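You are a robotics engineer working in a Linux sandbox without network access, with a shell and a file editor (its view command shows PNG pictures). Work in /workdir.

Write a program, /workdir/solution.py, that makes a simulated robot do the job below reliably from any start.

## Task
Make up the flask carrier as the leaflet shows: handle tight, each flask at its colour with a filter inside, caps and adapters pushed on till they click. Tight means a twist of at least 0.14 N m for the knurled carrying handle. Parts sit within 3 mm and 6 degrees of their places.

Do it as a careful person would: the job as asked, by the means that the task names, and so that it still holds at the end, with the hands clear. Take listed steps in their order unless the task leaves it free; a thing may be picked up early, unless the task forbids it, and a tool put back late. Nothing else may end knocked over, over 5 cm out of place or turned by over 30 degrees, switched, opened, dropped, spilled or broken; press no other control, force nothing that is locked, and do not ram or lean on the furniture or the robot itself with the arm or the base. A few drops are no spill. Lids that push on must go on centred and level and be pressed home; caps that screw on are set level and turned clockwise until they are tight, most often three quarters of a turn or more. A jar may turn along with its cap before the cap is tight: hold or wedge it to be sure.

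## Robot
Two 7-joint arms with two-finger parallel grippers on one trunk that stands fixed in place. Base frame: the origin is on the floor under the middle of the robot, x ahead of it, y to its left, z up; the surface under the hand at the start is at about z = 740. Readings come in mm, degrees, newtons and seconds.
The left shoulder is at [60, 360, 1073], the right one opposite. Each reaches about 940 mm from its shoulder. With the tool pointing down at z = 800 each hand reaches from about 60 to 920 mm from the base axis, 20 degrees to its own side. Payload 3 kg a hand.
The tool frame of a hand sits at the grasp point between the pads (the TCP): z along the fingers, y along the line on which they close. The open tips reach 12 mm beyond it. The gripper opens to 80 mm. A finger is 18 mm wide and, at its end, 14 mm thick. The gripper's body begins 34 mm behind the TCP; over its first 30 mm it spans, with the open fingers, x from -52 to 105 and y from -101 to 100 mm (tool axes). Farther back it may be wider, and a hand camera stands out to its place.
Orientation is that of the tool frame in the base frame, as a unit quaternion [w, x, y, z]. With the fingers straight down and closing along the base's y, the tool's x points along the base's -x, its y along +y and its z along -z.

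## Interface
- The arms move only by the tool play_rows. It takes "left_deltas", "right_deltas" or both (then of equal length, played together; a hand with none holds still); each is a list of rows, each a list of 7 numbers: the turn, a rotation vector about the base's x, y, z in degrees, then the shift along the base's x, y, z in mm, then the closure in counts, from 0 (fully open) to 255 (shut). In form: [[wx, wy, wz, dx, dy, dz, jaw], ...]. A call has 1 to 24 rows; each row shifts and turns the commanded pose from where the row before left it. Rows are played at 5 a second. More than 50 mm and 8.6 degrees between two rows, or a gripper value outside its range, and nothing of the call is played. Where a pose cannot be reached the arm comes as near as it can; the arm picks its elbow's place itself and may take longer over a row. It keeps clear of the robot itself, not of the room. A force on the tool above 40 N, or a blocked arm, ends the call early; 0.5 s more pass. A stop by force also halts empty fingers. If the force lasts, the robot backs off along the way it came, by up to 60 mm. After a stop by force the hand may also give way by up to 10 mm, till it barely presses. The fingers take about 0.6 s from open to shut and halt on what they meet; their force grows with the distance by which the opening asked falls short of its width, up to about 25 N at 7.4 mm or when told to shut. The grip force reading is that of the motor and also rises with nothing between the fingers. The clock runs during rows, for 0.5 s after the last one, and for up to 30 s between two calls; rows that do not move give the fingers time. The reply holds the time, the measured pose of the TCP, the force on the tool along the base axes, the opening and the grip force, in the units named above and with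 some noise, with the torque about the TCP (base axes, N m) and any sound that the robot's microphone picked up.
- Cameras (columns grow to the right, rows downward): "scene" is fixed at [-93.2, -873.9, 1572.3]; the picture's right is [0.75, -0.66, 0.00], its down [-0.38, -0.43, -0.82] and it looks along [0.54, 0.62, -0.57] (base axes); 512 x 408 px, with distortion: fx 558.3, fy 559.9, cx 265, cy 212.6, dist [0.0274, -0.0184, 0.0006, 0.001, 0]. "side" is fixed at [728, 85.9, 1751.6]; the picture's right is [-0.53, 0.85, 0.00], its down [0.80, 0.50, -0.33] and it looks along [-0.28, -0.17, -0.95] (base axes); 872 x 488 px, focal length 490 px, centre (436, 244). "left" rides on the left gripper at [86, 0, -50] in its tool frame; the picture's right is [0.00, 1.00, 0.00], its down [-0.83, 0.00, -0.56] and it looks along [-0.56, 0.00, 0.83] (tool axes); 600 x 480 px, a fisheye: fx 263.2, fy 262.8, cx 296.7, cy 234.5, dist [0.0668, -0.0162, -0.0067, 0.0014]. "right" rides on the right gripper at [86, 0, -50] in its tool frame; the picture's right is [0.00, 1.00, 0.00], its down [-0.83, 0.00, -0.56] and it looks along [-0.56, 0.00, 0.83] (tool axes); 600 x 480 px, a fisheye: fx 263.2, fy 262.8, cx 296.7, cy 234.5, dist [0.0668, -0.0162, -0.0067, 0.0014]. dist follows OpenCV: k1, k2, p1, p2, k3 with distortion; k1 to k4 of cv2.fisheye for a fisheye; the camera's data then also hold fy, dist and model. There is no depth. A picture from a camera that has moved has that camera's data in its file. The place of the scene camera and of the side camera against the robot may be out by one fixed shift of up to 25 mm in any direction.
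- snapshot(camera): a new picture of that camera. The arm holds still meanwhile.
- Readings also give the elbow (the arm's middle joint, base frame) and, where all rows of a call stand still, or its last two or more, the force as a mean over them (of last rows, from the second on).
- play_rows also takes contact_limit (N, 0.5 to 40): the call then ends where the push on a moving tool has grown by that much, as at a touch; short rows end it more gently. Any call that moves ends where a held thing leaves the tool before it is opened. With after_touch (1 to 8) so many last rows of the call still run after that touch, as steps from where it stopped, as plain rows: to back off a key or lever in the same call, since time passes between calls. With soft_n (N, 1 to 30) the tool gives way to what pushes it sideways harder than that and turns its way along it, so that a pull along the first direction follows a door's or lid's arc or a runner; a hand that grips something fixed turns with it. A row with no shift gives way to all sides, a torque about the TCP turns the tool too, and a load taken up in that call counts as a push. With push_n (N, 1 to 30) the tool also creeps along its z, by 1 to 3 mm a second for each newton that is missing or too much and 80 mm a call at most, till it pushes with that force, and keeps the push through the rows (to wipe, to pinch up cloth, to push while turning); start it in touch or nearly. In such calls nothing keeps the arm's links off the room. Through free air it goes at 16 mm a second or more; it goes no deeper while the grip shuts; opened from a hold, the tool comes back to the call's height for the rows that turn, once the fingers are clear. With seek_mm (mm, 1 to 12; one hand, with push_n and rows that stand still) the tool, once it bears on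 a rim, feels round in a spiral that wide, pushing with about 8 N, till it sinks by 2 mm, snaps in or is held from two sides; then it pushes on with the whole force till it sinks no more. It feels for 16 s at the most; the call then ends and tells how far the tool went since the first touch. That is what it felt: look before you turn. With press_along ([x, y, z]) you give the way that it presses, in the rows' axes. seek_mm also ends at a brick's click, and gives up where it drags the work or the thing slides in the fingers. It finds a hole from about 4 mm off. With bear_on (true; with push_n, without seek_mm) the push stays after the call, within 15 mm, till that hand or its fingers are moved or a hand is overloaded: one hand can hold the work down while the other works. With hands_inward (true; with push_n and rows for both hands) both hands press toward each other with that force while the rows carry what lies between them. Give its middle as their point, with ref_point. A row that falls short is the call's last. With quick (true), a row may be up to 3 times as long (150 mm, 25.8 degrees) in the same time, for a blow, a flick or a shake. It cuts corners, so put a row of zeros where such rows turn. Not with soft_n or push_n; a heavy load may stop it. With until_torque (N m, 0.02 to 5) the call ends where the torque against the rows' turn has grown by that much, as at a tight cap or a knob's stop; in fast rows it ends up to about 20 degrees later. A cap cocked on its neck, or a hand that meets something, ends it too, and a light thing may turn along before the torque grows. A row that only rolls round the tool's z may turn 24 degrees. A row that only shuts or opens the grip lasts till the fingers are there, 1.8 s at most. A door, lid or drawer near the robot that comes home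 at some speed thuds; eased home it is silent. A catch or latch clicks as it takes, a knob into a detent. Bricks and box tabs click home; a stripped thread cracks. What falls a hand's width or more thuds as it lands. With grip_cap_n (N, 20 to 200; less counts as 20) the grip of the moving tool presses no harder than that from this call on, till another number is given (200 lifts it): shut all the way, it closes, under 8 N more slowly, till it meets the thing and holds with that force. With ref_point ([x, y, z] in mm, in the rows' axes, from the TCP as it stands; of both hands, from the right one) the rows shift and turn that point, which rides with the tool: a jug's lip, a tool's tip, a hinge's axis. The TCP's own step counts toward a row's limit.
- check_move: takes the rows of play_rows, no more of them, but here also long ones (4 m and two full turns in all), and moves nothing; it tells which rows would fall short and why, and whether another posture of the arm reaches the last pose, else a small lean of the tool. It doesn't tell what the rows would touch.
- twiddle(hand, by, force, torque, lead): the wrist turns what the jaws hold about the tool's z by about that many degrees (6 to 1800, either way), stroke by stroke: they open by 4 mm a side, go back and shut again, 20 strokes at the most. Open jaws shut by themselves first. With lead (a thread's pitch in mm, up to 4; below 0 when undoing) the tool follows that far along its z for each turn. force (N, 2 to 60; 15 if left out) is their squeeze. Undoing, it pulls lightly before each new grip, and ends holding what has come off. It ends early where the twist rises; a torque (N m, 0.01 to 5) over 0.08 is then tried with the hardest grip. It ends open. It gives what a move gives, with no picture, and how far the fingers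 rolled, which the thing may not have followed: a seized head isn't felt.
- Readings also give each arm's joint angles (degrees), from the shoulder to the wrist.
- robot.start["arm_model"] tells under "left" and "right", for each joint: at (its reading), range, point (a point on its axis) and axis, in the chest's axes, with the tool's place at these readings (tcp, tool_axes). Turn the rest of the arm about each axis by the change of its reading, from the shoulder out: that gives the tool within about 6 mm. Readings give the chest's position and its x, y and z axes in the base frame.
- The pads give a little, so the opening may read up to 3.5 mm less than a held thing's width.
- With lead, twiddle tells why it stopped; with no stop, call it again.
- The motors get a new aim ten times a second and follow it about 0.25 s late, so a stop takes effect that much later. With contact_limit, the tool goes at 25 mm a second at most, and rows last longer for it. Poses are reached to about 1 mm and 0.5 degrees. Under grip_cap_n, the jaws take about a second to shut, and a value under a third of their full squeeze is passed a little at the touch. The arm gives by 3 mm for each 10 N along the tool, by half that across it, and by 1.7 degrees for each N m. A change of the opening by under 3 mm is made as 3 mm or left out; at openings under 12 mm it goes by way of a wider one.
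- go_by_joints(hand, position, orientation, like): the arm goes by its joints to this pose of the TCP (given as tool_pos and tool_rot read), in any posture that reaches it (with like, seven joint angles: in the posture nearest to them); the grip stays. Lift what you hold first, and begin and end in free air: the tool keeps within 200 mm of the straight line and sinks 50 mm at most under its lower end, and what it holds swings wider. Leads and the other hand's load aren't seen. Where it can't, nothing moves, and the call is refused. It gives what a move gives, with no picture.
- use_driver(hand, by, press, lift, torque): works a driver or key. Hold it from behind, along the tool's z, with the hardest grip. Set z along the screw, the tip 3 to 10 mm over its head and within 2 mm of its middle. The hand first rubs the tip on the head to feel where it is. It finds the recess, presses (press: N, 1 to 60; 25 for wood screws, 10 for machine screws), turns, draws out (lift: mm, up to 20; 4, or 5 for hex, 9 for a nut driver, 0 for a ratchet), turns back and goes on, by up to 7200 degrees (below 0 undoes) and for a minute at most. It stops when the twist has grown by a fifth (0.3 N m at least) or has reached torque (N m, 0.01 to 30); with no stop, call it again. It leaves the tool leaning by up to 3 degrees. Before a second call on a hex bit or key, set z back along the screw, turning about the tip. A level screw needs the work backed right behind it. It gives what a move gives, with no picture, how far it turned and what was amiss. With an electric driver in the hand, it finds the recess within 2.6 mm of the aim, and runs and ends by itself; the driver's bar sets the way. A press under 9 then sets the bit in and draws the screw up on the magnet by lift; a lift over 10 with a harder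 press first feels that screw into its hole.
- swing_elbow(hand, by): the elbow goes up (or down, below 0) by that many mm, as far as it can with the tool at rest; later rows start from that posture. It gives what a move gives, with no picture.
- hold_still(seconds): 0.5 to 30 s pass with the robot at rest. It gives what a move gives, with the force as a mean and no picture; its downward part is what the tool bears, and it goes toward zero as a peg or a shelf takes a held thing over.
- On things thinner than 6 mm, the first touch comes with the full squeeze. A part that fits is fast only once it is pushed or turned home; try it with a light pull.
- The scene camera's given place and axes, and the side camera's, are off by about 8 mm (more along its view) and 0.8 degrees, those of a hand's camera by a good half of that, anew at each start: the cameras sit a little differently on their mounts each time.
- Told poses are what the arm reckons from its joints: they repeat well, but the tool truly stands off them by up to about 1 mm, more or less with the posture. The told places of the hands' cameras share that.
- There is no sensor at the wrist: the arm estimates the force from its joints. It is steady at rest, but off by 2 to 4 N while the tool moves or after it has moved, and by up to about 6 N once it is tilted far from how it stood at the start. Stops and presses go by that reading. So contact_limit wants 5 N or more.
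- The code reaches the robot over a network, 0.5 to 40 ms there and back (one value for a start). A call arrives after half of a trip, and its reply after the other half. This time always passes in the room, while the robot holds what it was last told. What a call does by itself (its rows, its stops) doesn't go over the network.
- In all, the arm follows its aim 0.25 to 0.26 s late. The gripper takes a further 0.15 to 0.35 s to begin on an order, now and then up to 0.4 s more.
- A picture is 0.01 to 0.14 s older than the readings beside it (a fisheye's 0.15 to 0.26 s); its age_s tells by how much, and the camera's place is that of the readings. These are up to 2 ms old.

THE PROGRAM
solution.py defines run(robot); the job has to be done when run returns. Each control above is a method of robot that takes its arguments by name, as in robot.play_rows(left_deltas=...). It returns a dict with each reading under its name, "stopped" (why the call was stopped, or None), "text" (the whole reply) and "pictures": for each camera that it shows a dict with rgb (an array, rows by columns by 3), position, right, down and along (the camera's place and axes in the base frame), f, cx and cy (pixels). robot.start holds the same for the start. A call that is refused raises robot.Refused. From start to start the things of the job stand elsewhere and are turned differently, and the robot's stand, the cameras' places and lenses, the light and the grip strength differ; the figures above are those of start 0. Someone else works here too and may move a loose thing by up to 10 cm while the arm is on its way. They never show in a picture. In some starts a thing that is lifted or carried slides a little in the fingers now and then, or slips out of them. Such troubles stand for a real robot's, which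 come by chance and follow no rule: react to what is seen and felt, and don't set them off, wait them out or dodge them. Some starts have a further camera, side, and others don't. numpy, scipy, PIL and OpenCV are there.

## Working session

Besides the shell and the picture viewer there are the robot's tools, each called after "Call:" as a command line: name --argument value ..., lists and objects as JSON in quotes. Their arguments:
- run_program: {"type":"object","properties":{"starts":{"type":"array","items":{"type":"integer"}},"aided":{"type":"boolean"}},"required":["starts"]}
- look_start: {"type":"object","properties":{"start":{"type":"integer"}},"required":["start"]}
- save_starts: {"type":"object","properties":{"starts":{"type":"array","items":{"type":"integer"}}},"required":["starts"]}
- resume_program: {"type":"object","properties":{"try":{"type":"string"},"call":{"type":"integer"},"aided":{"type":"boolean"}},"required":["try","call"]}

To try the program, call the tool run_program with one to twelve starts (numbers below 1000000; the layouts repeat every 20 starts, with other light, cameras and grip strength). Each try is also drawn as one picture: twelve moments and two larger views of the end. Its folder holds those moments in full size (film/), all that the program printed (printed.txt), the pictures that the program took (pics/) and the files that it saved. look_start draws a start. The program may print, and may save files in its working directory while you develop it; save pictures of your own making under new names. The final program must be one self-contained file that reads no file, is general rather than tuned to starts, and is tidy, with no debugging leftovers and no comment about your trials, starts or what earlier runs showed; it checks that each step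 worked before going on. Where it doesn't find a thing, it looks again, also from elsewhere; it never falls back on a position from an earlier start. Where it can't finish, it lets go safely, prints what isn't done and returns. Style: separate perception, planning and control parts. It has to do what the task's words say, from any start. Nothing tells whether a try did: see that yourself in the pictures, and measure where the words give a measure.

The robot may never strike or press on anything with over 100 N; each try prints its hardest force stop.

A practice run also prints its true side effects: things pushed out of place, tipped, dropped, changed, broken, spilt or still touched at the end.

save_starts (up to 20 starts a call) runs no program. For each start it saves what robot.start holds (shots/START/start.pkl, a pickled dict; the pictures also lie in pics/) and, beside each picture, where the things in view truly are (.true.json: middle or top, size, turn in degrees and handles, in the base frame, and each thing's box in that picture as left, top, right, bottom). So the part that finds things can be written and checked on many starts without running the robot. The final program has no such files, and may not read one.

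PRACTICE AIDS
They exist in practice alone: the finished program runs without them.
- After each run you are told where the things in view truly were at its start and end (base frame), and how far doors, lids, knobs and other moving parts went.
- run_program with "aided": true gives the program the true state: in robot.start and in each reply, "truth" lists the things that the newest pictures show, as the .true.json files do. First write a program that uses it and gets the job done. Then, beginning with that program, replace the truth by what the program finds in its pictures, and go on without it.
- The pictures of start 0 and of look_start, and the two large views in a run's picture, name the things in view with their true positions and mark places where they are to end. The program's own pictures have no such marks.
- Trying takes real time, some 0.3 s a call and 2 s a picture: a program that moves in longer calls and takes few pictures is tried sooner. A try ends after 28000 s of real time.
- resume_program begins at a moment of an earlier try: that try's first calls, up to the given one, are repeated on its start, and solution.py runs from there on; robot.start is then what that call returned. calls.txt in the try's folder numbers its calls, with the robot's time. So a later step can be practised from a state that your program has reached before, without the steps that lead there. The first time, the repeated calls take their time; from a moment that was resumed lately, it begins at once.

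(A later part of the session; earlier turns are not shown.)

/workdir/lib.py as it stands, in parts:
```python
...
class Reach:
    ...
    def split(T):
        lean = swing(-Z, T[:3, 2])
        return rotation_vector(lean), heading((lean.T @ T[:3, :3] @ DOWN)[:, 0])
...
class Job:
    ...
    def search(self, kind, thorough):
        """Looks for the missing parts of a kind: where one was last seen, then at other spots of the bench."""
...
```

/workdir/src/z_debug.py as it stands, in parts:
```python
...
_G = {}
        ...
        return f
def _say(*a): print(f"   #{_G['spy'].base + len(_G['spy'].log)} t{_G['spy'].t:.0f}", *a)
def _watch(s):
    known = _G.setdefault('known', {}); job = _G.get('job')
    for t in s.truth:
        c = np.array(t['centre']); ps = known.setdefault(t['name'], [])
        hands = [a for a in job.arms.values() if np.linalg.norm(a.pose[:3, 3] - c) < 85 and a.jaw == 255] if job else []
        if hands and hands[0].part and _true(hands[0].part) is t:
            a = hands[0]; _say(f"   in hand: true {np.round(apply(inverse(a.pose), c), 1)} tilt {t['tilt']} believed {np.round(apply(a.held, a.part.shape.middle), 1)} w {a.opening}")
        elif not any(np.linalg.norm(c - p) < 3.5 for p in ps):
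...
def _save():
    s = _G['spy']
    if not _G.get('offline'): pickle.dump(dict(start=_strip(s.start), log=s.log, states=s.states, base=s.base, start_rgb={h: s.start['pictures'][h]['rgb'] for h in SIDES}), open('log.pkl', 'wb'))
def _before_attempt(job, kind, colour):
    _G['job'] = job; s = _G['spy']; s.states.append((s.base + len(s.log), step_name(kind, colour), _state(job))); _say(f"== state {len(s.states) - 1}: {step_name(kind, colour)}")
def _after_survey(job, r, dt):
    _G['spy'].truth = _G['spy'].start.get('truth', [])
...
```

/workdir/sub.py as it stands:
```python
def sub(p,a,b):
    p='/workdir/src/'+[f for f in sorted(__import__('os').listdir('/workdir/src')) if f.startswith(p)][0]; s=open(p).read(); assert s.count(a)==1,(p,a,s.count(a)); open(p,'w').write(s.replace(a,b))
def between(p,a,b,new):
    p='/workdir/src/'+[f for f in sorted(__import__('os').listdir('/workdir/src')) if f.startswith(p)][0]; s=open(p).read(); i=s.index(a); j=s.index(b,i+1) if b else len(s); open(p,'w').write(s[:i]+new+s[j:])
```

Call:
run_program --starts '[4,1,2,3]' --aided true

```text
start 4: the program ran to its end; ended at 830 s after 524 calls; force stops 0; side effects: none; picture: runs/014_start4/film.png
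truly, at the start (base frame, mm): flask carrier middle [546.0, 7.0, 758.0], turned 7.0 degrees; red-taped flask middle [663.0, 328.0, 799.0], turned -91.0 degrees; white filter insert middle [440.0, -165.0, 753.0], turned -93.0 degrees; blue-taped flask middle [597.0, 329.0, 799.0], turned -91.0 degrees; white filter insert middle [436.0, -236.0, 753.0], turned -93.0 degrees; yellow-taped flask middle [662.0, 244.0, 799.0], turned -91.0 degrees; white filter insert middle [493.0, -124.0, 752.0], turned 31.0 degrees; green-taped flask middle [596.0, 245.0, 799.0], turned -91.0 degrees; white filter insert middle [491.0, -288.0, 751.0], turned 26.0 degrees; knurled carrying handle middle [655.0, -213.0, 824.0], turned -93.0 degrees; brown rubber cap middle [459.0, 331.0, 769.0], turned -91.0 degrees; angled steel adapter middle [576.0, -167.0, 790.0], turned -93.0 degrees; brown rubber cap middle [458.0, 247.0, 769.0], turned -91.0 degrees; angled steel adapter middle [571.0, -250.0, 790.0], turned -93.0 degrees; brown rubber cap middle [527.0, 330.0, 769.0], turned -91.0 degrees; angled steel adapter middle [638.0, -170.0, 790.0], turned -93.0 degrees
truly, at the end (base frame, mm): flask carrier middle [546.0, 7.0, 758.0], turned 7.0 degrees; red-taped flask middle [440.0, -6.0, 801.0], turned -128.0 degrees; white filter insert middle [498.0, 1.0, 854.0], turned 34.0 degrees; blue-taped flask middle [498.0, 1.0, 801.0], turned 112.0 degrees; white filter insert middle [595.0, 13.0, 854.0], turned -86.0 degrees; yellow-taped flask middle [595.0, 13.0, 801.0], turned -84.0 degrees; white filter insert middle [439.0, -6.0, 854.0], turned 100.0 degrees; green-taped flask middle [654.0, 21.0, 801.0], turned -114.0 degrees; white filter insert middle [654.0, 21.0, 854.0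], turned -55.0 degrees; knurled carrying handle middle [546.0, 7.0, 834.0], turned -67.0 degrees; brown rubber cap middle [459.0, 330.0, 769.0], turned -91.0 degrees; angled steel adapter middle [576.0, -167.0, 790.0], turned -93.0 degrees; brown rubber cap middle [458.0, 246.0, 769.0], turned -91.0 degrees; angled steel adapter middle [571.0, -250.0, 790.0], turned -93.0 degrees; brown rubber cap middle [527.0, 329.0, 769.0], turned -91.0 degrees; angled steel adapter middle [638.0, -170.0, 790.0], turned -93.0 degrees
| err [68.1 -2.1 -0.8] true tilt 0
cap at red: the fingers shut to 18 mm
   #404 t658 == state 12: cap at red
   #410 t667 discover cap True 4 0s
   #410 t667 choose 1.4s seat left tilt -12 pt [ 0.  0. 43.] depth 0.0 open 41.0 yaw -15 lean 12 cost 2.1
   #412 t670 confirm True q 0.49 at [526.  244.5 768.1] tilt 0.1 | err [68.  -2.5 -0.9] true tilt 0
cap at red: the fingers shut to 18 mm
   #420 t681 == state 13: cap at red
   #426 t690 discover cap True 4 0s
   #426 t690 choose 1.4s seat left tilt -12 pt [ 0.  0. 43.] depth 0.0 open 41.0 yaw -15 lean 12 cost 2.1
   #428 t694 confirm True q 0.48 at [526.5 245.3 768.3] tilt 0.1 | err [68.5 -1.7 -0.7] true tilt 0
cap at red: the fingers shut to 18 mm
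   #438 t706 == state 14: cap at red
   #444 t715 discover cap True 4 0s
   #444 t715 choose 1.5s seat left tilt -12 pt [ 0.  0. 43.] depth 0.0 open 41.0 yaw -15 lean 12 cost 2.1
   #446 t719 confirm True q 0.47 at [526.7 245.4 768.7] tilt 0.2 | err [68.7 -1.6 -0.3] true tilt 0
cap at red: the fingers shut to 18 mm
   #455 t731 == state 15: cap at red
   #461 t739 discover cap True 4 0s
   #461 t739 choose 1.4s seat left tilt -12 pt [ 0.  0. 43.] depth 0.0 open 41.0 yaw -15 lean 12 cost 2.1
   #463 t743 confirm True q 0.47 at [526.5 244.6 768.5] tilt 0.1 | err [68.5 -2.4 -0.5] true tilt 0
cap at red: the fingers shut to 18 mm
   #473 t756 == state 16: cap at red
   #479 t764 discover cap True 4 0s
   #479 t764 choose 1.3s seat left tilt -12 pt [ 0.  0. 43.] depth 0.0 open 41.0 yaw -15 lean 12 cost 2.1
   #481 t768 confirm True q 0.48 at [525.9 243.8 768.6] tilt 0.1 | err [67.9 -2.2 -0.4] true tilt 0
cap at red: the fingers shut to 18 mm
   #489 t779 == state 17: cap at red
   #495 t788 discover cap True 4 0s
   #495 t788 choose 1.3s seat left tilt -12 pt [ 0.  0. 43.] depth 0.0 open 41.0 yaw -15 lean 12 cost 2.1
   #497 t791 confirm True q 0.48 at [525.7 243.6 768.7] tilt 0.1 | err [67.7 -2.4 -0.3] true tilt 0
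cap at red: the fingers shut to 18 mm
   #505 t802 == state 18: cap at red
   #511 t811 discover cap True 4 0s
   #511 t811 choose 1.5s seat left tilt -12 pt [ 0.  0. 43.] depth 0.0 open 41.0 yaw -15 lean 12 cost 2.1
   #513 t815 confirm True q 0.48 at [525.5 242.9 769.2] tilt 0.2 | err [67.5 -3.1  0.2] true tilt 0
cap at red: the fingers shut to 18 mm
Stopping: the cap at red could not be put in place
Not done: cap at red, cap at blue, cap at yellow, cap at green, adapter at red, adapter at blue, adapter at yellow, adapter at green
   #524 t830 end cpu 68

start 1: the program ran to its end; ended at 888 s after 578 calls; force stops 0; side effects: none; picture: runs/014_start1/film.png
truly, at the start (base frame, mm): flask carrier middle [542.0, -44.0, 758.0], turned 0.0 degrees; red-taped flask middle [662.0, 168.0, 799.0], turned -93.0 degrees; white filter insert middle [445.0, -319.0, 753.0], turned -90.0 degrees; blue-taped flask middle [596.0, 172.0, 799.0], turned -93.0 degrees; white filter insert middle [445.0, -391.0, 753.0], turned -90.0 degrees; yellow-taped flask middle [657.0, 84.0, 799.0], turned -93.0 degrees; white filter insert middle [681.0, -268.0, 750.0], turned -111.0 degrees; green-taped flask middle [591.0, 88.0, 799.0], turned -93.0 degrees; white filter insert middle [514.0, -326.0, 753.0], turned -173.0 degrees; knurled carrying handle middle [662.0, -355.0, 824.0], turned -90.0 degrees; brown rubber cap middle [458.0, 180.0, 769.0], turned -93.0 degrees; angled steel adapter middle [604.0, -264.0, 751.0], turned 88.0 degrees; brown rubber cap middle [451.0, 113.0, 769.0], turned 77.0 degrees; angled steel adapter middle [529.0, -401.0, 755.0], turned -134.0 degrees; brown rubber cap middle [524.0, 192.0, 769.0], turned 80.0 degrees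; angled steel adapter middle [642.0, -313.0, 790.0], turned -90.0 degrees
truly, at the end (base frame, mm): flask carrier middle [543.0, -44.0, 758.0], turned 0.0 degrees; red-taped flask middle [434.0, -43.0, 801.0], turned -124.0 degrees; white filter insert middle [434.0, -43.0, 854.0], turned -58.0 degrees; blue-taped flask middle [494.0, -43.0, 801.0], turned 116.0 degrees; white filter insert middle [494.0, -43.0, 854.0], turned 45.0 degrees; yellow-taped flask middle [591.0, -43.0, 801.0], turned -80.0 degrees; white filter insert middle [651.0, -45.0, 854.0], turned 174.0 degrees; green-taped flask middle [651.0, -45.0, 801.0], turned -94.0 degrees; white filter insert middle [591.0, -43.0, 854.0], turned -173.0 degrees; knurled carrying handle middle [543.0, -44.0, 834.0], turned -61.0 degrees; brown rubber cap middle [458.0, 177.0, 769.0], turned -93.0 degrees; angled steel adapter middle [603.0, -264.0, 751.0], turned 87.0 degrees; brown rubber cap middle [451.0, 110.0, 769.0], turned 78.0 degrees; angled steel adapter middle [529.0, -401.0, 755.0], turned -134.0 degrees; brown rubber cap middle [497.0, -176.0, 763.0], turned -63.0 degrees; angled steel adapter middle [643.0, -313.0, 790.0], turned -90.0 degrees
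66 confirm True q 0.48 at [524.2 190.2 768.3] tilt 0.3 | err [ 0.2  0.2 -0.7] true tilt 0
cap at blue: the fingers shut to 17 mm
   #506 t778 == state 17: cap at blue
   #512 t787 discover cap True 3 0s
   #512 t787 choose 2.1s seat left tilt -12 pt [ 0.  0. 43.] depth 0.0 open 41.0 yaw -15 lean 12 cost 1.9
   #514 t791 confirm True q 0.49 at [524.1 190.2 768. ] tilt 0.7 | err [ 0.1  0.2 -1. ] true tilt 0
cap at blue: the fingers shut to 17 mm
   #523 t803 == state 18: cap at blue
   #529 t812 discover cap True 3 1s
   #529 t812 choose 2.3s seat left tilt -12 pt [ 0.  0. 43.] depth 0.0 open 41.0 yaw -15 lean 12 cost 2.0
   #531 t816 confirm True q 0.48 at [524.3 189.9 768.3] tilt 0.3 | err [ 0.3 -0.1 -0.7] true tilt 0
cap at blue: the fingers shut to 17 mm
   #541 t829 == state 19: cap at blue
   #547 t838 discover cap True 3 0s
   #547 t838 choose 2.3s seat left tilt -12 pt [ 0.  0. 43.] depth 0.0 open 41.0 yaw -15 lean 12 cost 1.9
   #549 t842 confirm True q 0.51 at [524.  190.4 768.4] tilt 0.4 | err [-0.   0.4 -0.6] true tilt 0
   #557 t852 took w 17.6 F 20.4 left tilt -12 pt [ 0.  0. 43.] depth 0.0 open 41.0 yaw -15 lean 12 cost 1.9
   #558 t852    in hand: true [-3.1 -0.5 19.4] tilt 0 believed [-4.2 -0.1 19.5] w 17.6
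   #560 t854    in hand: true [-3.7 -0.1 19.6] tilt 1 believed [-4.2 -0.1 19.5] w 17.6
   #562 t858    in hand: true [-2.6  0.5 19.2] tilt 0 believed [-4.2 -0.1 19.5] w 17.6
   #562 t858 held q 0.54 moved [-7.6  0.2  1.9] at [502.5 -42.5 926. ] tilt 27.9 | err [ 8.5 -0.5 -4. ] true tilt 0
   #562 t858 carrier True q 0.32 yaw -0.7 at [543.5 -43.7 758. ] tilt 0.0 | err [ 0.5  0.3 -0. ] true tilt 0
   #562 t858 seated blue flask q 0.36 at [494.8 -42.9 801. ] tilt 0.1 | err [0.8 0.1 0. ] true tilt 0
   #564 t862    in hand: true [-3.3  0.5 18.9] tilt 28 believed [-11.8   0.1  21.4] w 17.6
   #564 t862 held q 0.47 moved [ 0.2 -0.1  0.2] at [495.2 -42.3 895.6] tilt 0.3 | err [-1.8 -4.3 -7.4] true tilt 28
   #564 t862 carrier True q 0.50 yaw -0.6 at [542.  -43.8 758. ] tilt 0.0 | err [-1.   0.2 -0. ] true tilt 0
   #564 t862 seated blue flask q 0.00 at [493.3 -43.1 801. ] tilt 0.1 | err [-0.7 -0.1  0. ] true tilt 0
   #571 t870 lower 23.4 False 913.0:-0 911.1:0 910.2:3 910.1:8 910.0:11 910.2:6 F [0.7 0.4 6.4]
cap at blue: it stuck 23 mm above its seat
Stopping: the cap at blue could not be put in place
Not done: cap at blue, cap at yellow, cap at green, adapter at red, adapter at blue, adapter at yellow, adapter at green
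   #578 t888 end cpu 80

start 2: the program ran to its end; ended at 808 s after 534 calls; force stops 0; side effects: fl cap3 on the floor; picture: runs/014_start2/film.png
truly, at the start (base frame, mm): flask carrier middle [633.0, -36.0, 758.0], turned 28.0 degrees; red-taped flask middle [755.0, 207.0, 799.0], turned -100.0 degrees; white filter insert middle [545.0, -269.0, 753.0], turned -90.0 degrees; blue-taped flask middle [690.0, 219.0, 799.0], turned -100.0 degrees; white filter insert middle [545.0, -340.0, 753.0], turned -90.0 degrees; yellow-taped flask middle [740.0, 125.0, 799.0], turned -100.0 degrees; white filter insert middle [623.0, -239.0, 753.0], turned 100.0 degrees; green-taped flask middle [675.0, 137.0, 799.0], turned -100.0 degrees; white filter insert middle [622.0, -302.0, 753.0], turned -112.0 degrees; knurled carrying handle middle [762.0, -305.0, 824.0], turned -90.0 degrees; brown rubber cap middle [554.0, 244.0, 769.0], turned -100.0 degrees; angled steel adapter middle [722.0, -223.0, 751.0], turned 95.0 degrees; brown rubber cap middle [517.0, 114.0, 767.0], turned 134.0 degrees; angled steel adapter middle [680.0, -347.0, 790.0], turned -90.0 degrees; brown rubber cap middle [625.0, 283.0, 767.0], turned -97.0 degrees; angled steel adapter middle [807.0, -239.0, 749.0], turned -160.0 degrees
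truly, at the end (base frame, mm): flask carrier middle [632.0, -35.0, 758.0], turned 28.0 degrees; red-taped flask middle [536.0, -86.0, 801.0], turned -103.0 degrees; white filter insert middle [726.0, 15.0, 854.0], turned 88.0 degrees; blue-taped flask middle [589.0, -58.0, 801.0], turned 143.0 degrees; white filter insert middle [675.0, -12.0, 854.0], turned -63.0 degrees; yellow-taped flask middle [675.0, -12.0, 801.0], turned -132.0 degrees; white filter insert middle [536.0, -86.0, 854.0], turned 142.0 degrees; green-taped flask middle [727.0, 15.0, 801.0], turned -102.0 degrees; white filter insert middle [589.0, -58.0, 854.0], turned 46.0 degrees; knurled carrying handle middle [632.0, -35.0, 834.0], turned -62.0 degrees; brown rubber cap middle [554.0, 243.0, 769.0], turned -100.0 degrees; angled steel adapter middle [722.0, -223.0, 751.0], turned 95.0 degrees; brown rubber cap middle [517.0, 113.0, 767.0], turned 134.0 degrees; angled steel adapter middle [681.0, -347.0, 790.0], turned -90.0 degrees; brown rubber cap middle [625.0, 283.0, 767.0], turned -97.0 degrees; angled steel adapter middle [807.0, -239.0, 749.0], turned -160.0 degrees
] true tilt 0
   #486 t750 held q 0.21 moved [-0.1 -0.1 -0. ] at [536.7 -89.8 895.7] tilt 0.2 | err [  19.7 -202.8  128.7] true tilt 11
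   #486 t750 carrier True q 0.71 yaw 28.0 at [631.1 -37.2 758. ] tilt 0.0 | err [-0.9 -2.2 -0. ] true tilt 0
   #486 t750 seated red flask q 0.46 at [536.1 -88.7 801. ] tilt 0.2 | err [ 0.1 -2.7 -0. ] true tilt 0
   #496 t761 lower 23.0 False 905.7:-2 904.0:-1 903.9:4 903.8:7 903.5:10 903.7:4 F [-0.1  0.4  3.8]
cap at red: it stuck 23 mm above its seat
   #497 t763 == state 17: cap at red
   #499 t764 held q 0.19 moved [ 0. -0.  0.] at [536.4 -88.4 929.3] tilt 0.3 | err [  19.4 -201.4  162.3] true tilt 11
   #499 t764 carrier True q 0.71 yaw 28.0 at [631.  -36.7 758. ] tilt 0.0 | err [-1.  -1.7 -0. ] true tilt 0
   #499 t764 seated red flask q 0.37 at [536.2 -88.  800.9] tilt 0.2 | err [ 0.2 -2.  -0.1] true tilt 0
   #501 t766 held q 0.22 moved [-0. -0.  0.] at [536.6 -88.3 895.8] tilt 0.3 | err [  19.6 -201.3  128.8] true tilt 11
   #501 t766 carrier True q 0.70 yaw 28.0 at [631.4 -36.9 758. ] tilt 0.0 | err [-0.6 -1.9 -0. ] true tilt 0
   #501 t766 seated red flask q 0.46 at [536.6 -88.6 800.9] tilt 0.3 | err [ 0.6 -2.6 -0.1] true tilt 0
   #511 t776 lower 23.0 False 907.2:-0 904.9:-2 903.7:2 903.6:6 903.5:10 903.6:4 F [ 0.5 -0.2  3.8]
cap at red: it stuck 23 mm above its seat
   #512 t778 == state 18: cap at red
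   #514 t779 held q 0.20 moved [ 0. -0.  0.] at [536.9 -88.  928.8] tilt 0.2 | err [  19.9 -201.   161.8] true tilt 11
   #514 t779 carrier True q 0.55 yaw 28.0 at [631.3 -36.6 758. ] tilt 0.0 | err [-0.7 -1.6 -0. ] true tilt 0
   #514 t779 seated red flask q 0.34 at [536.3 -88.4 800.9] tilt 0.3 | err [ 0.3 -2.4 -0.1] true tilt 0
   #516 t781 held q 0.22 moved [-0.1  0.  -0. ] at [536.3 -88.4 895.7] tilt 0.3 | err [  19.3 -201.4  128.7] true tilt 11
   #516 t781 carrier True q 0.30 yaw 27.9 at [632.7 -36.6 757.9] tilt 0.0 | err [ 0.7 -1.6 -0.1] true tilt 0
   #516 t781 seated red flask q 0.41 at [537.4 -89.1 800.7] tilt 0.3 | err [ 1.4 -3.1 -0.3] true tilt 0
   #527 t793 lower 23.2 False 906.6:-0 904.3:-1 903.5:1 903.4:5 903.3:9 903.2:11 903.3:7 F [-0.9  0.5  7.2]
cap at red: it stuck 23 mm above its seat
Stopping: the cap at red could not be put in place
   #532 t802 [play_rows] stopped=None heard=thud, thud
   #533 t803 [play_rows] stopped=None heard=thud
Not done: cap at red, cap at blue, cap at yellow, cap at green, adapter at red, adapter at blue, adapter at yellow, adapter at green
   #534 t808 end cpu 56

start 3: the program ran to its end; ended at 749 s after 480 calls; force stops 0; side effects: fl cap3 is still touched; picture: runs/014_start3/film.png
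truly, at the start (base frame, mm): flask carrier middle [554.0, -20.0, 758.0], turned 57.0 degrees; red-taped flask middle [743.0, 303.0, 793.0], turned -77.0 degrees; white filter insert middle [454.0, -225.0, 753.0], turned -87.0 degrees; blue-taped flask middle [586.0, 292.0, 799.0], turned -90.0 degrees; white filter insert middle [458.0, -297.0, 753.0], turned -87.0 degrees; yellow-taped flask middle [652.0, 208.0, 799.0], turned -90.0 degrees; white filter insert middle [514.0, -222.0, 753.0], turned -87.0 degrees; green-taped flask middle [586.0, 208.0, 799.0], turned -90.0 degrees; white filter insert middle [534.0, -277.0, 753.0], turned 20.0 degrees; knurled carrying handle middle [673.0, -249.0, 824.0], turned -87.0 degrees; brown rubber cap middle [448.0, 292.0, 769.0], turned -90.0 degrees; angled steel adapter middle [589.0, -212.0, 790.0], turned -87.0 degrees; brown rubber cap middle [419.0, 226.0, 769.0], turned -89.0 degrees; angled steel adapter middle [597.0, -347.0, 749.0], turned -118.0 degrees; brown rubber cap middle [520.0, 343.0, 767.0], turned -75.0 degrees; angled steel adapter middle [651.0, -208.0, 790.0], turned -87.0 degrees
truly, at the end (base frame, mm): flask carrier middle [554.0, -20.0, 758.0], turned 57.0 degrees; red-taped flask middle [496.0, -111.0, 801.0], turned -154.0 degrees; white filter insert middle [580.0, 21.0, 854.0], turned -75.0 degrees; blue-taped flask middle [527.0, -61.0, 801.0], turned 162.0 degrees; white filter insert middle [527.0, -61.0, 854.0], turned -165.0 degrees; yellow-taped flask middle [580.0, 21.0, 801.0], turned -33.0 degrees; white filter insert middle [612.0, 71.0, 854.0], turned 46.0 degrees; green-taped flask middle [612.0, 70.0, 801.0], turned -62.0 degrees; white filter insert middle [495.0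, -111.0, 854.0], turned 33.0 degrees; knurled carrying handle middle [554.0, -20.0, 834.0], turned -78.0 degrees; brown rubber cap middle [448.0, 292.0, 769.0], turned -90.0 degrees; angled steel adapter middle [589.0, -212.0, 790.0], turned -87.0 degrees; brown rubber cap middle [419.0, 226.0, 769.0], turned -89.0 degrees; angled steel adapter middle [597.0, -347.0, 749.0], turned -120.0 degrees; brown rubber cap middle [520.0, 343.0, 767.0], turned -75.0 degrees; angled steel adapter middle [651.0, -208.0, 790.0], turned -87.0 degrees
-337.8  127. ] true tilt 0
   #440 t672 carrier True q 0.33 yaw 56.8 at [552.3 -20.5 757.9] tilt 0.0 | err [-1.7 -0.5 -0.1] true tilt 0
   #440 t672 seated red flask q 0.00 at [ 492.6 -113.3  800.7] tilt 0.1 | err [-3.4 -2.3 -0.3] true tilt 0
   #451 t683 lower 21.5 False 914.3:-2 912.2:-2 910.8:-1 910.4:2 910.2:7 910.2:9 910.4:3 F [ 0.  -1.8  3.3]
cap at red: it stuck 22 mm above its seat
   #453 t686 == state 14: cap at red
   #455 t687 held q 0.58 moved [-0.  -0.2 -0.1] at [ 492.7 -112.8  928.4] tilt 0.7 | err [  73.7 -338.8  159.4] true tilt 0
   #455 t687 carrier True q 0.16 yaw 55.7 at [551.7 -19.8 757.8] tilt 0.0 | err [-2.3  0.2 -0.2] true tilt 0
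   #455 t687 seated red flask q 0.00 at [ 487.3 -116.1  800.1] tilt 0.1 | err [-8.7 -5.1 -0.9] true tilt 0
   #457 t688 held q 0.62 moved [ 0.  -0.  -0.1] at [ 486.3 -117.   894.2] tilt 0.2 | err [  67.3 -343.   125.2] true tilt 0
   #457 t688 carrier False q 0.14 yaw 55.7 at [551.7 -19.8 757.8] tilt 0.0 | err [-2.3  0.2 -0.2] true tilt 0
cap at red: the carrier was not where it had been
   #460 t695 == state 15: cap at red
   #462 t702 held q 0.61 moved [-0.   0.  -0.1] at [ 481.7 -119.9  925.9] tilt 5.0 | err [  62.7 -345.9  156.9] true tilt 0
   #462 t702 carrier False q 0.10 yaw 53.6 at [554.  -19.7 757.5] tilt 0.0 | err [ 0.   0.3 -0.5] true tilt 0
cap at red: the carrier was not where it had been
   #467 t714 == state 16: cap at red
   #469 t722 held q 0.57 moved [ 0.1  0.  -0. ] at [ 462.6 -129.3  922.3] tilt 10.5 | err [  43.6 -355.3  153.3] true tilt 0
   #469 t722 carrier False q 0.10 yaw 49.6 at [553.2 -20.8 757.1] tilt 0.0 | err [-0.8 -0.8 -0.9] true tilt 0
cap at red: the carrier was not where it had been
   #474 t733 == state 17: cap at red
   #476 t740 held q 0.41 moved [-0.5 -0.  -0.4] at [ 398.  -161.6  916.5] tilt 16.5 | err [ -21.  -387.6  147.5] true tilt 0
   #476 t740 carrier False q 0.01 yaw 41.9 at [552.8 -19.6 756.2] tilt 0.0 | err [-1.2  0.4 -1.8] true tilt 0
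cap at red: the carrier was not where it had been
   #479 t745 == state 18: cap at red
   #480 t745 held q 0.54 moved [0.5 0.3 0.4] at [ 556.4  -21.  1001.1] tilt 34.5 | err [ 137.4 -247.   232.1] true tilt 0
cap at red: no place was found to set it down
Stopping: the cap at red could not be put in place
While taking the left hand clear: no place was found to set it down
Not done: cap at red, cap at blue, cap at yellow, cap at green, adapter at red, adapter at blue, adapter at yellow, adapter at green
   #480 t745 end cpu 73
```

```bash
cd /workdir; python3 - <<'E'
from sub import *
sub('z_','''def _say(*a): print(f"   #{_G['spy'].base + len(_G['spy'].log)} t{_G['spy'].t:.0f}", *a)''','''def _say(*a): print(f"   #{_G['spy'].base + len(_G['spy'].log)} t{_G['spy'].t:.0f}", *a)
_OUT = []
def print(*a):
    line = ' '.join(map(str, a)); _OUT.append(line)
    if _G.get('offline'): sys.stdout.write(line + '\\n')
    elif not line.startswith(' ') and not line.endswith(': done'): sys.stdout.write(line[-400:] + '\\n')''')
sub('z_','''    s = _G['spy']
    if not''','''    s = _G['spy']
    if not _G.get('offline'): open('debug.txt', 'w').write('\\n'.join(_OUT) + '\\n')
    if not''')
E
for s in 1 2 3 4; do echo "=== $s"; sed -n '1,/state .*cap at red/p' runs/014_start$s/printed.txt | grep -v "^       \|carrier True\|choose\|== state\|seated\|: done\|height" | cut -c1-170 | awk '/in hand/{print substr($0,1,100);next}{print}' | grep -v "confirm True\|held q\|took" | grep -v "in hand" | head -60; done
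```

```text
=== 1
   #22 t54 survey cpu 26 {'left': [0.8, 5.0, 15.7], 'right': [1.0, -1.7, -1.6]} fixtures [[549.0, -356.0, 753.0], [558.0, 132.0, 743.0], [837.0, -204.0, 869.0]]
   #52 t96 lower 5.6 False 913.0:-1 910.9:-1 908.5:-1 906.4:-1 904.6:-1 902.3:-1 899.4:-1 899.4:2 899.4:3 F [-0.2  2.1  2.6]
   #54 t207 [twiddle] stopped=the twist at the wrist rose to the torque asked for heard=None
   #61 t215 twist [0.2, 0.25, 0.12, 0.2, 0.37, 0.27]
   #67 t221 twist [0.08, -0.11, -0.15, -0.1, 0.09]
   #70 t223    NEW POS knurled carrying handle [543. -44. 834.] yaw -61.0 tilt 0
   #104 t265 lower 0.2 False 886.4:1 884.4:1 882.7:1 880.4:1 878.6:0 876.6:0 872.8:0 869.4:1 865.9:0 862.4:0 858.8:0 855.5:0 854.3:-0 F [ 1.5  1.4 -0.2]
   #107 t268    NEW POS red-taped flask [434. -43. 801.] yaw -124.0 tilt 0
   #142 t311 lower 0.5 False 888.4:1 886.0:1 884.3:1 882.6:1 880.4:1 878.6:1 874.9:1 871.4:1 867.7:1 864.8:0 861.5:1 857.6:1 856.4:1 F [ 0.8 -0.4  1. ]
   #145 t314    NEW POS blue-taped flask [495. -42. 801.] yaw 116.0 tilt 0
   #181 t357 lower -0.1 False 888.1:1 885.9:0 883.9:-1 881.6:-1 879.8:-0 878.0:-0 874.3:-0 870.7:1 867.7:-1 864.0:-0 860.8:-1 856.6:1 856.7:1 855.6:1 F [0.6 0.6 1.3]
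   #184 t360    NEW POS yellow-taped flask [591. -44. 801.] yaw -79.0 tilt 0
   #218 t397 lower 0.4 False 886.6:1 884.4:1 882.6:1 880.3:0 878.6:0 876.6:0 873.3:1 869.7:0 866.3:-0 862.7:-0 859.4:-0 855.5:1 854.4:1 F [0.3 0.6 0.5]
   #221 t400    NEW POS green-taped flask [650. -44. 801.] yaw -94.0 tilt 0
   #250 t437 lower 2.7 False 878.1:-1 875.9:-0 873.8:-1 872.0:-0 870.9:0 869.9:1 868.4:1 F [0.8 0.6 0.8]
   #253 t440    NEW POS white filter insert [435. -42. 854.] yaw -60.0 tilt 0
   #282 t480 lower 2.4 False 878.7:-0 876.6:0 874.8:0 872.3:0 871.3:0 870.3:1 869.2:1 F [1.2 0.2 1.5]
   #285 t483    NEW POS white filter insert [494. -43. 854.] yaw 45.0 tilt 0
   #314 t522 lower 2.8 False 877.9:0 875.9:0 873.7:0 871.8:0 870.6:0 869.2:1 868.6:1 868.2:2 F [0.2 0.3 2.4]
   #317 t525    NEW POS white filter insert [591. -43. 854.] yaw -173.0 tilt 0
   #351 t564 lower 3.0 False 876.1:-2 873.8:-2 871.9:-2 869.4:-1 868.4:-1 867.1:-1 866.5:1 866.4:2 866.4:3 866.4:5 866.4:3 F [1.2 0.8 2.6]
   #354 t567    NEW POS white filter insert [651. -45. 854.] yaw 174.0 tilt 0
=== 2
   #22 t52 survey cpu 26 {'left': [-0.9, -2.1, 4.0], 'right': [-2.3, -1.0, 3.8]} fixtures [[649.0, -305.0, 753.0], [646.0, 182.0, 743.0], [945.0, -74.0, 869.0]]
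   #50 t92 lower 5.4 False 913.0:-2 910.8:-2 909.3:-2 906.9:-2 905.9:-1 903.0:-2 899.5:-1 899.4:2 899.5:1 F [1.6 0.3 0.5]
   #52 t208 [twiddle] stopped=the twist at the wrist rose to the torque asked for heard=None
   #59 t215 twist [0.14, 0.33, 0.45, 0.46, 0.4, 0.41]
   #65 t221 twist [-0.07, -0.05, -0.11, -0.13, -0.13]
   #68 t223    NEW POS knurled carrying handle [632. -35. 834.] yaw -62.0 tilt 0
   #104 t269 lower 1.3 False 886.8:-1 884.4:-1 882.9:-1 880.6:-2 878.5:-2 877.1:-0 873.2:-1 870.0:-1 866.0:-1 862.8:-2 859.5:-1 856.0:-1 855.3:-0 855.2:2 855.2:4 855.2:6 
   #107 t272    NEW POS red-taped flask [536. -86. 801.] yaw -103.0 tilt 0
   #142 t315 lower 0.8 False 893.8:-2 891.6:-1 889.3:-1 887.4:0 885.6:-1 883.2:-0 880.1:-1 876.3:-1 872.8:-1 869.6:-1 866.3:-0 862.9:-0 861.7:-1 F [-0.9  1.  -0.5]
   #145 t318    NEW POS blue-taped flask [590. -58. 801.] yaw 143.0 tilt 0
   #181 t362 lower 0.4 False 888.8:-0 886.5:0 885.1:-0 882.9:-1 880.8:-0 878.7:-1 875.4:-1 871.6:-1 868.2:-1 864.9:-0 861.0:-0 857.1:0 857.1:0 856.1:-0 F [ 0.3  0.8 -0.1]
   #184 t365    NEW POS yellow-taped flask [674. -13. 801.] yaw -133.0 tilt 0
   #219 t403 lower 0.5 False 887.3:-2 884.6:-1 882.5:-1 880.8:-0 878.7:-1 877.0:-1 873.2:-1 869.7:-1 866.4:-1 863.1:-1 859.4:-1 856.2:-1 855.0:0 854.2:1 F [ 0.1 -0.   1.1
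   #222 t406    NEW POS green-taped flask [727.  15. 801.] yaw -102.0 tilt 0
   #249 t441 lower 2.6 False 878.1:-0 876.2:0 873.9:0 872.6:0 871.4:0 869.9:0 868.8:0 F [ 2.8 -0.5  0.4]
   #252 t444    NEW POS white filter insert [536. -86. 854.] yaw 143.0 tilt 0
   #281 t485 lower 2.7 False 878.2:1 876.1:1 873.9:1 872.2:1 871.1:1 869.6:1 868.6:1 F [1.  1.9 1.2]
   #284 t488    NEW POS white filter insert [589. -58. 854.] yaw 46.0 tilt 0
   #314 t528 lower 2.1 False 877.9:-1 875.8:-2 873.7:-1 871.7:-0 870.7:-0 869.6:-0 868.7:0 867.7:0 F [ 2.6 -0.5  0.4]
   #317 t531    NEW POS white filter insert [675. -12. 854.] yaw -63.0 tilt 0
   #346 t569 lower 2.6 False 877.4:1 875.2:1 873.2:1 871.1:2 870.1:1 868.9:1 868.0:1 F [ 1.1 -1.   1.1]
   #349 t572    NEW POS white filter insert [726.  15. 854.] yaw 88.0 tilt 0
=== 3
   #22 t52 survey cpu 24 {'left': [4.7, 1.7, 3.7], 'right': [-1.0, -0.8, 5.6]} fixtures [[560.0, -255.0, 753.0], [550.0, 250.0, 743.0], [858.0, 28.0, 869.0]]
   #51 t93 lower 5.2 False 912.1:-0 909.9:-1 907.9:-0 905.6:1 903.7:0 898.9:-1 898.9:0 898.9:3 898.9:2 F [-0.9 -2.   1.7]
   #53 t205 [twiddle] stopped=the twist at the wrist rose to the torque asked for heard=None
   #60 t212 twist [0.17, 0.19, 0.15, 0.06, 0.09, 0.14]
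   #66 t218 twist [-0.04, -0.06, -0.02, -0.02, -0.01]
   #67 t230 [twiddle] stopped=the twist at the wrist rose to the torque asked for heard=None
   #74 t237 twist [0.37, 0.44, 0.49, 0.38, 0.28, 0.3]
   #80 t243 twist [-0.13, -0.11, -0.11, -0.12, 0.01]
   #83 t246    NEW POS knurled carrying handle [554. -20. 834.] yaw -78.0 tilt 0
   #119 t290 lower 0.9 False 886.7:-1 884.9:-1 882.7:-0 880.9:-0 878.8:-0 877.6:0 873.6:0 870.1:-0 866.6:-0 862.9:-1 859.1:-0 855.9:-1 855.0:-1 F [-1.6  0.3 -0.7]
   #122 t293    NEW POS red-taped flask [ 496. -111.  801.] yaw -155.0 tilt 0
   #158 t337 lower 0.4 False 888.2:-2 885.7:-2 884.4:-1 882.1:-1 879.9:-0 878.3:-0 874.8:1 871.4:0 868.3:0 864.7:-1 860.2:-2 857.0:-1 856.8:-1 856.1:-1 F [-0.8  0.3 -0.8]
   #161 t340    NEW POS blue-taped flask [527. -61. 801.] yaw 162.0 tilt 0
   #195 t382 lower 0.6 False 888.5:-2 886.2:-2 884.5:-2 882.3:-2 880.3:-2 878.3:-1 875.3:-0 871.6:-1 868.3:-1 864.5:-0 860.6:-0 857.6:-2 856.3:-2 F [ 0.2 -0.8 -1.9]
   #198 t385    NEW POS yellow-taped flask [580.  21. 801.] yaw -34.0 tilt 0
   #230 t419 lower 0.4 False 886.7:-0 884.2:-0 882.7:0 880.3:0 878.7:-0 876.3:-1 872.8:-1 869.7:-1 865.9:-1 862.6:-1 858.9:-2 855.8:-2 854.5:-1 F [ 0.8  0.2 -1.1]
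   #233 t422    NEW POS green-taped flask [612.  70. 801.] yaw -62.0 tilt 0
   #260 t455 lower 2.1 False 878.0:1 876.0:1 873.9:1 872.1:1 870.8:1 870.0:1 869.1:1 867.8:1 F [-0.8 -0.3  0.6]
   #263 t458    NEW POS white filter insert [ 496. -111.  854.] yaw 32.0 tilt 0
   #289 t494 lower 2.7 False 879.5:3 877.4:3 875.6:2 873.3:2 872.4:2 870.9:1 869.9:1 F [-1.2 -2.8  1.2]
   #292 t497    NEW POS white filter insert [527. -61. 854.] yaw -165.0 tilt 0
   #320 t534 lower 2.8 False 877.8:0 876.0:-0 873.4:0 871.2:1 870.7:2 869.4:1 868.4:1 F [-1.5 -2.9  1.4]
   #323 t536    NEW POS white filter insert [580.  21. 854.] yaw -75.0 tilt 0
   #353 t575 lower 2.0 False 877.8:2 875.6:1 873.5:1 871.7:1 870.8:1 869.3:2 868.3:3 867.3:3 F [-0.7 -0.9  3.3]
   #356 t578    NEW POS white filter insert [612.  71. 854.] yaw 46.0 tilt 0
=== 4
   #11 t20 discover filter False 3 3s
   #29 t73 survey cpu 27 {'left': [0.1, 0.1, 7.5], 'right': [-2.7, -0.4, -0.9]} fixtures [[542.0, -206.0, 753.0], [561.0, 287.0, 743.0], [835.0, 5.0, 869.0]]
   #56 t105 lower 5.1 False 912.3:-2 910.1:-2 908.3:-2 906.6:-1 904.1:-1 902.1:-1 898.9:-1 898.9:2 898.9:2 F [0.2 0.6 2.1]
   #58 t217 [twiddle] stopped=the twist at the wrist rose to the torque asked for heard=None
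   #65 t224 twist [0.2, 0.28, 0.24, 0.31, 0.23, 0.12]
   #71 t231 twist [-0.17, -0.07, -0.06, -0.07, -0.08]
   #74 t233    NEW POS knurled carrying handle [546.   7. 834.] yaw -67.0 tilt 0
   #109 t276 lower 0.2 False 886.5:1 883.5:-0 881.9:-1 879.8:-1 878.3:-0 874.1:-1 870.9:-2 867.4:-0 864.1:1 860.6:1 857.2:2 855.9:2 854.5:2 F [3.1 2.2 1.9]
   #112 t279    NEW POS red-taped flask [440.  -6. 801.] yaw -128.0 tilt 0
   #144 t321 lower 0.3 False 889.7:1 887.3:1 885.5:2 883.5:1 881.4:1 879.6:2 876.0:2 872.7:2 869.0:1 865.7:0 862.1:1 858.9:0 857.6:0 F [ 0.2 -0.7  0.5]
   #147 t324    NEW POS blue-taped flask [498.   0. 801.] yaw 111.0 tilt 0
   #182 t368 lower 0.2 False 888.9:1 886.9:1 884.7:1 883.0:2 880.8:2 879.2:2 875.4:1 872.2:1 868.0:2 864.5:0 861.2:0 858.2:1 856.8:2 F [0.2 0.9 1.8]
   #185 t371    NEW POS yellow-taped flask [595.  13. 801.] yaw -84.0 tilt 0
   #219 t409 lower 0.2 False 886.8:-0 885.3:0 882.8:0 880.8:0 878.7:1 876.9:1 873.2:-1 869.8:-1 866.5:0 862.8:0 859.2:1 855.9:0 854.7:0 F [1.6 0.2 0.5]
   #222 t412    NEW POS green-taped flask [654.  21. 801.] yaw -114.0 tilt 0
   #257 t462 lower 2.9 False 876.9:-1 874.8:-1 872.7:-0 870.5:0 869.7:0 868.0:0 868.1:0 867.7:3 867.7:3 F [-0.7  0.9  2.8]
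   #260 t465    NEW POS white filter insert [439.  -6. 854.] yaw 100.0 tilt 0
   #289 t506 lower 2.5 False 878.2:-1 876.2:-1 874.2:-1 872.3:-0 871.0:-0 870.0:-0 868.5:-0 F [ 0.4  0.4 -0.1]
   #292 t509    NEW POS white filter insert [498.   1. 854.] yaw 34.0 tilt 0
   #317 t542 lower 2.6 False 878.0:-1 875.8:-1 873.6:-1 871.7:-1 870.7:-1 869.3:-0 868.1:-0 F [ 0.6  0.9 -0.2]
   #320 t545    NEW POS white filter insert [595.  13. 854.] yaw -86.0 tilt 0
   #352 t585 lower 2.9 False 877.5:-2 875.5:-1 873.7:-1 871.5:-0 870.5:0 868.9:-0 868.5:1 868.4:1 868.4:1 F [-0.6  0.5  1.1]
   #355 t588    NEW POS white filter insert [654.  21. 854.] yaw -55.0 tilt 0
```

```bash
cd /workdir; python3 - <<'E'
import re,numpy as np
for s in (1,2,3,4):
    print('==',s); cur=''
    for l in open(f'runs/014_start{s}/printed.txt'):
        if '== state' in l:
            if cur: print(cur)
            cur=l.split(':')[1].strip()[:12]+': '
            if 'cap' in l: break
        m=re.search(r'in hand: true \[(.*?)\] tilt (\d+) believed \[(.*?)\]',l)
        if m: cur+=' | '+' '.join(f'{v:.1f}' for v in np.array(m[1].split(),float)-np.array(m[3].split(),float))+' t'+m[2]
        m=re.search(r'took w (\S+) F (\S+) \S+ tilt (\S+)',l)
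        if m: cur+=f'w{m[1]} F{m[2]} g{m[3]}'
E
```

```text
== 1
handle: w29.6 F20.7 g0 | -0.8 1.8 0.0 t0 | -0.9 1.9 -0.6 t0 | -1.0 1.1 -0.5 t2 | -0.1 1.1 0.0 t1
red flask at: w30.2 F20.9 g0 | 1.9 -0.2 -0.4 t0 | 1.6 -0.1 -0.6 t0 | 1.4 -0.5 -0.2 t1 | 1.6 0.2 -0.3 t0
blue flask a: w30.0 F20.5 g-12 | 0.3 0.6 1.1 t0 | 0.4 -0.1 0.5 t0 | -0.1 0.9 0.8 t0 | 0.2 -0.7 0.3 t0
yellow flask: w30.4 F21.1 g-12 | 0.2 0.0 -0.1 t0 | 0.5 -0.5 0.2 t0 | 0.0 -0.1 0.0 t1 | 0.7 -0.1 -0.1 t0
green flask : w30.6 F21.2 g0 | 0.6 -1.2 0.1 t1 | 0.8 -0.9 -0.3 t1 | 0.5 -0.8 -0.4 t1 | 0.9 -0.3 0.3 t1
filter at re: w29.2 F21.1 g-12 | -0.3 0.8 0.3 t1 | -0.7 1.1 0.7 t1 | -0.4 1.0 0.5 t3 | -0.4 1.4 0.0 t3
filter at bl: w29.2 F21.1 g-25 | -0.1 1.7 0.2 t0 | -0.5 1.6 0.6 t0 | -1.3 0.6 -0.2 t6 | -0.8 0.5 0.2 t6
filter at ye: w29.2 F21.0 g-12 | -1.3 0.8 0.4 t0 | -1.6 1.2 1.3 t0 | -0.8 1.4 0.9 t3 | -0.5 1.4 0.5 t3
filter at gr: w29.2 F21.3 g0 | -1.8 0.0 -1.1 t17 | -1.2 0.1 -0.3 t17 | -0.7 1.5 -0.7 t2 | -0.7 1.1 0.2 t1
== 2
handle: w29.2 F43.0 g0 | 0.4 -0.6 -0.2 t0 | -0.1 0.3 -0.4 t0 | -0.0 -0.1 -0.2 t1 | 0.6 0.1 0.3 t1
red flask at: w30.0 F43.0 g0 | 0.6 0.8 1.0 t0 | 0.1 0.6 0.8 t0 | -0.7 0.9 1.1 t0 | 0.0 0.9 0.8 t1
blue flask a: w30.0 F43.1 g-12 | 0.2 1.6 0.6 t0 | 0.7 1.4 0.9 t0 | 0.6 -0.4 5.9 t0 | 2.0 -1.0 1.4 t0
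yellow flask: w30.0 F42.8 g-12 | -0.6 -0.2 -0.1 t0 | -0.2 -0.3 0.5 t0 | -0.8 0.2 -0.1 t1 | -0.5 0.1 0.0 t0
green flask : w30.4 F43.0 g0 | 0.8 1.4 0.0 t0 | 0.7 1.7 0.2 t0 | 0.3 1.7 0.4 t1 | 1.2 2.0 -0.1 t1
filter at re: w28.8 F43.2 g-12 | 1.2 -0.3 -0.4 t0 | 1.1 -0.1 -0.2 t0 | 1.6 -0.1 -0.1 t1 | 1.0 -0.4 0.4 t1
filter at bl: w29.2 F43.3 g-12 | 0.6 -0.2 -0.8 t1 | 0.6 0.2 -0.5 t1 | 0.7 0.5 0.7 t2 | 0.9 0.2 0.6 t1
filter at ye: w28.8 F42.8 g-12 | -0.6 0.6 -0.2 t0 | -0.7 0.6 0.5 t0 | -1.3 0.2 0.3 t4 | -0.5 0.2 0.0 t4
filter at gr: w28.8 F43.1 g-12 | 0.2 -0.2 -0.3 t0 | -0.3 -0.1 -0.3 t0 | 0.6 0.7 -0.3 t2 | 0.5 0.5 -0.4 t2
== 3
handle: w29.3 F23.1 g0 | 0.4 1.1 -0.3 t0 | 0.8 0.1 0.0 t0 | 0.5 0.5 -0.5 t0 | 1.6 0.9 -0.1 t0
red flask at: w30.1 F23.2 g0 | 0.2 0.5 0.1 t0 | 0.5 0.1 0.2 t0 | 0.3 0.5 -0.4 t1 | 0.4 -0.1 0.6 t0
blue flask a: w30.6 F23.5 g-12 | 0.1 0.0 0.4 t0 | 0.4 -0.1 -0.1 t0 | -0.3 0.3 -0.3 t1 | 0.4 0.4 0.0 t1
yellow flask: w30.1 F23.1 g-12 | -0.2 0.3 0.2 t0 | 0.1 0.6 0.0 t0 | 0.6 0.1 0.3 t1 | 1.0 -0.3 0.2 t1
green flask : w30.1 F23.3 g0 | 0.8 -0.1 0.0 t0 | 1.4 -0.2 0.1 t0 | 1.2 0.0 -0.1 t0 | 0.6 -0.2 0.2 t0
filter at re: w29.3 F23.1 g-12 | 1.1 1.0 -0.6 t1 | 1.0 0.8 -0.5 t1 | 0.5 0.7 0.1 t2 | 1.0 0.5 -0.4 t1
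filter at bl: w29.3 F23.5 g-25 | 1.4 0.5 0.4 t0 | 1.0 0.5 0.9 t0 | 1.4 0.3 0.9 t2 | 0.3 -0.3 0.5 t2
filter at ye: w29.3 F23.4 g-12 | 0.8 0.8 -0.6 t0 | 0.7 0.3 -0.2 t0 | 0.8 0.3 -0.3 t1 | 0.7 0.2 -0.3 t0
filter at gr: w29.0 F23.1 g-12 | 0.9 0.0 -0.6 t0 | 0.2 0.9 0.2 t0 | -0.5 0.2 0.4 t1 | 0.0 0.9 -0.4 t0
== 4
handle: w29.5 F23.5 g0 | 0.9 0.1 -0.5 t0 | 1.0 0.5 -0.7 t0 | 0.8 0.6 -0.3 t1 | 0.5 -0.3 -0.1 t0
red flask at: w30.5 F23.0 g0 | 0.0 0.1 0.3 t1 | 0.3 -0.4 -0.1 t1 | 0.8 0.2 0.1 t0 | 0.7 -0.4 0.1 t0
blue flask a: w30.5 F23.1 g-12 | 1.0 0.2 0.2 t1 | 0.8 0.5 0.5 t1 | 0.7 1.2 -0.3 t1 | 0.3 0.3 -0.1 t1
yellow flask: w30.0 F23.2 g-12 | -0.8 0.5 -0.8 t0 | -0.1 -0.1 -0.6 t0 | -0.5 -0.4 -0.5 t1 | 1.4 -0.1 -1.7 t1
green flask : w30.0 F23.3 g0 | 0.5 0.0 0.1 t0 | 0.6 -0.3 0.1 t0 | 1.1 -0.6 -0.4 t0 | 0.0 -0.1 -0.1 t0
filter at re: w29.0 F23.1 g12 | 0.7 0.5 -0.4 t27 | 0.2 -0.5 0.0 t27 | 0.1 0.4 -0.4 t0 | 0.4 0.7 0.2 t0
filter at bl: w29.0 F22.4 g-12 | 0.2 0.2 0.7 t0 | -0.6 -0.1 1.2 t0 | 0.7 0.0 1.4 t1 | 0.2 -0.4 0.3 t2
filter at ye: w29.2 F22.9 g-12 | 0.7 -0.3 -1.0 t0 | 0.5 -0.2 -0.4 t0 | 0.4 -0.1 0.0 t2 | 0.2 -0.5 -0.6 t2
filter at gr: w29.2 F23.3 g-12 | 0.5 -0.3 0.4 t20 | 0.4 -0.2 -0.2 t20 | -0.6 0.2 0.0 t6 | -0.8 0.2 0.5 t6
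```

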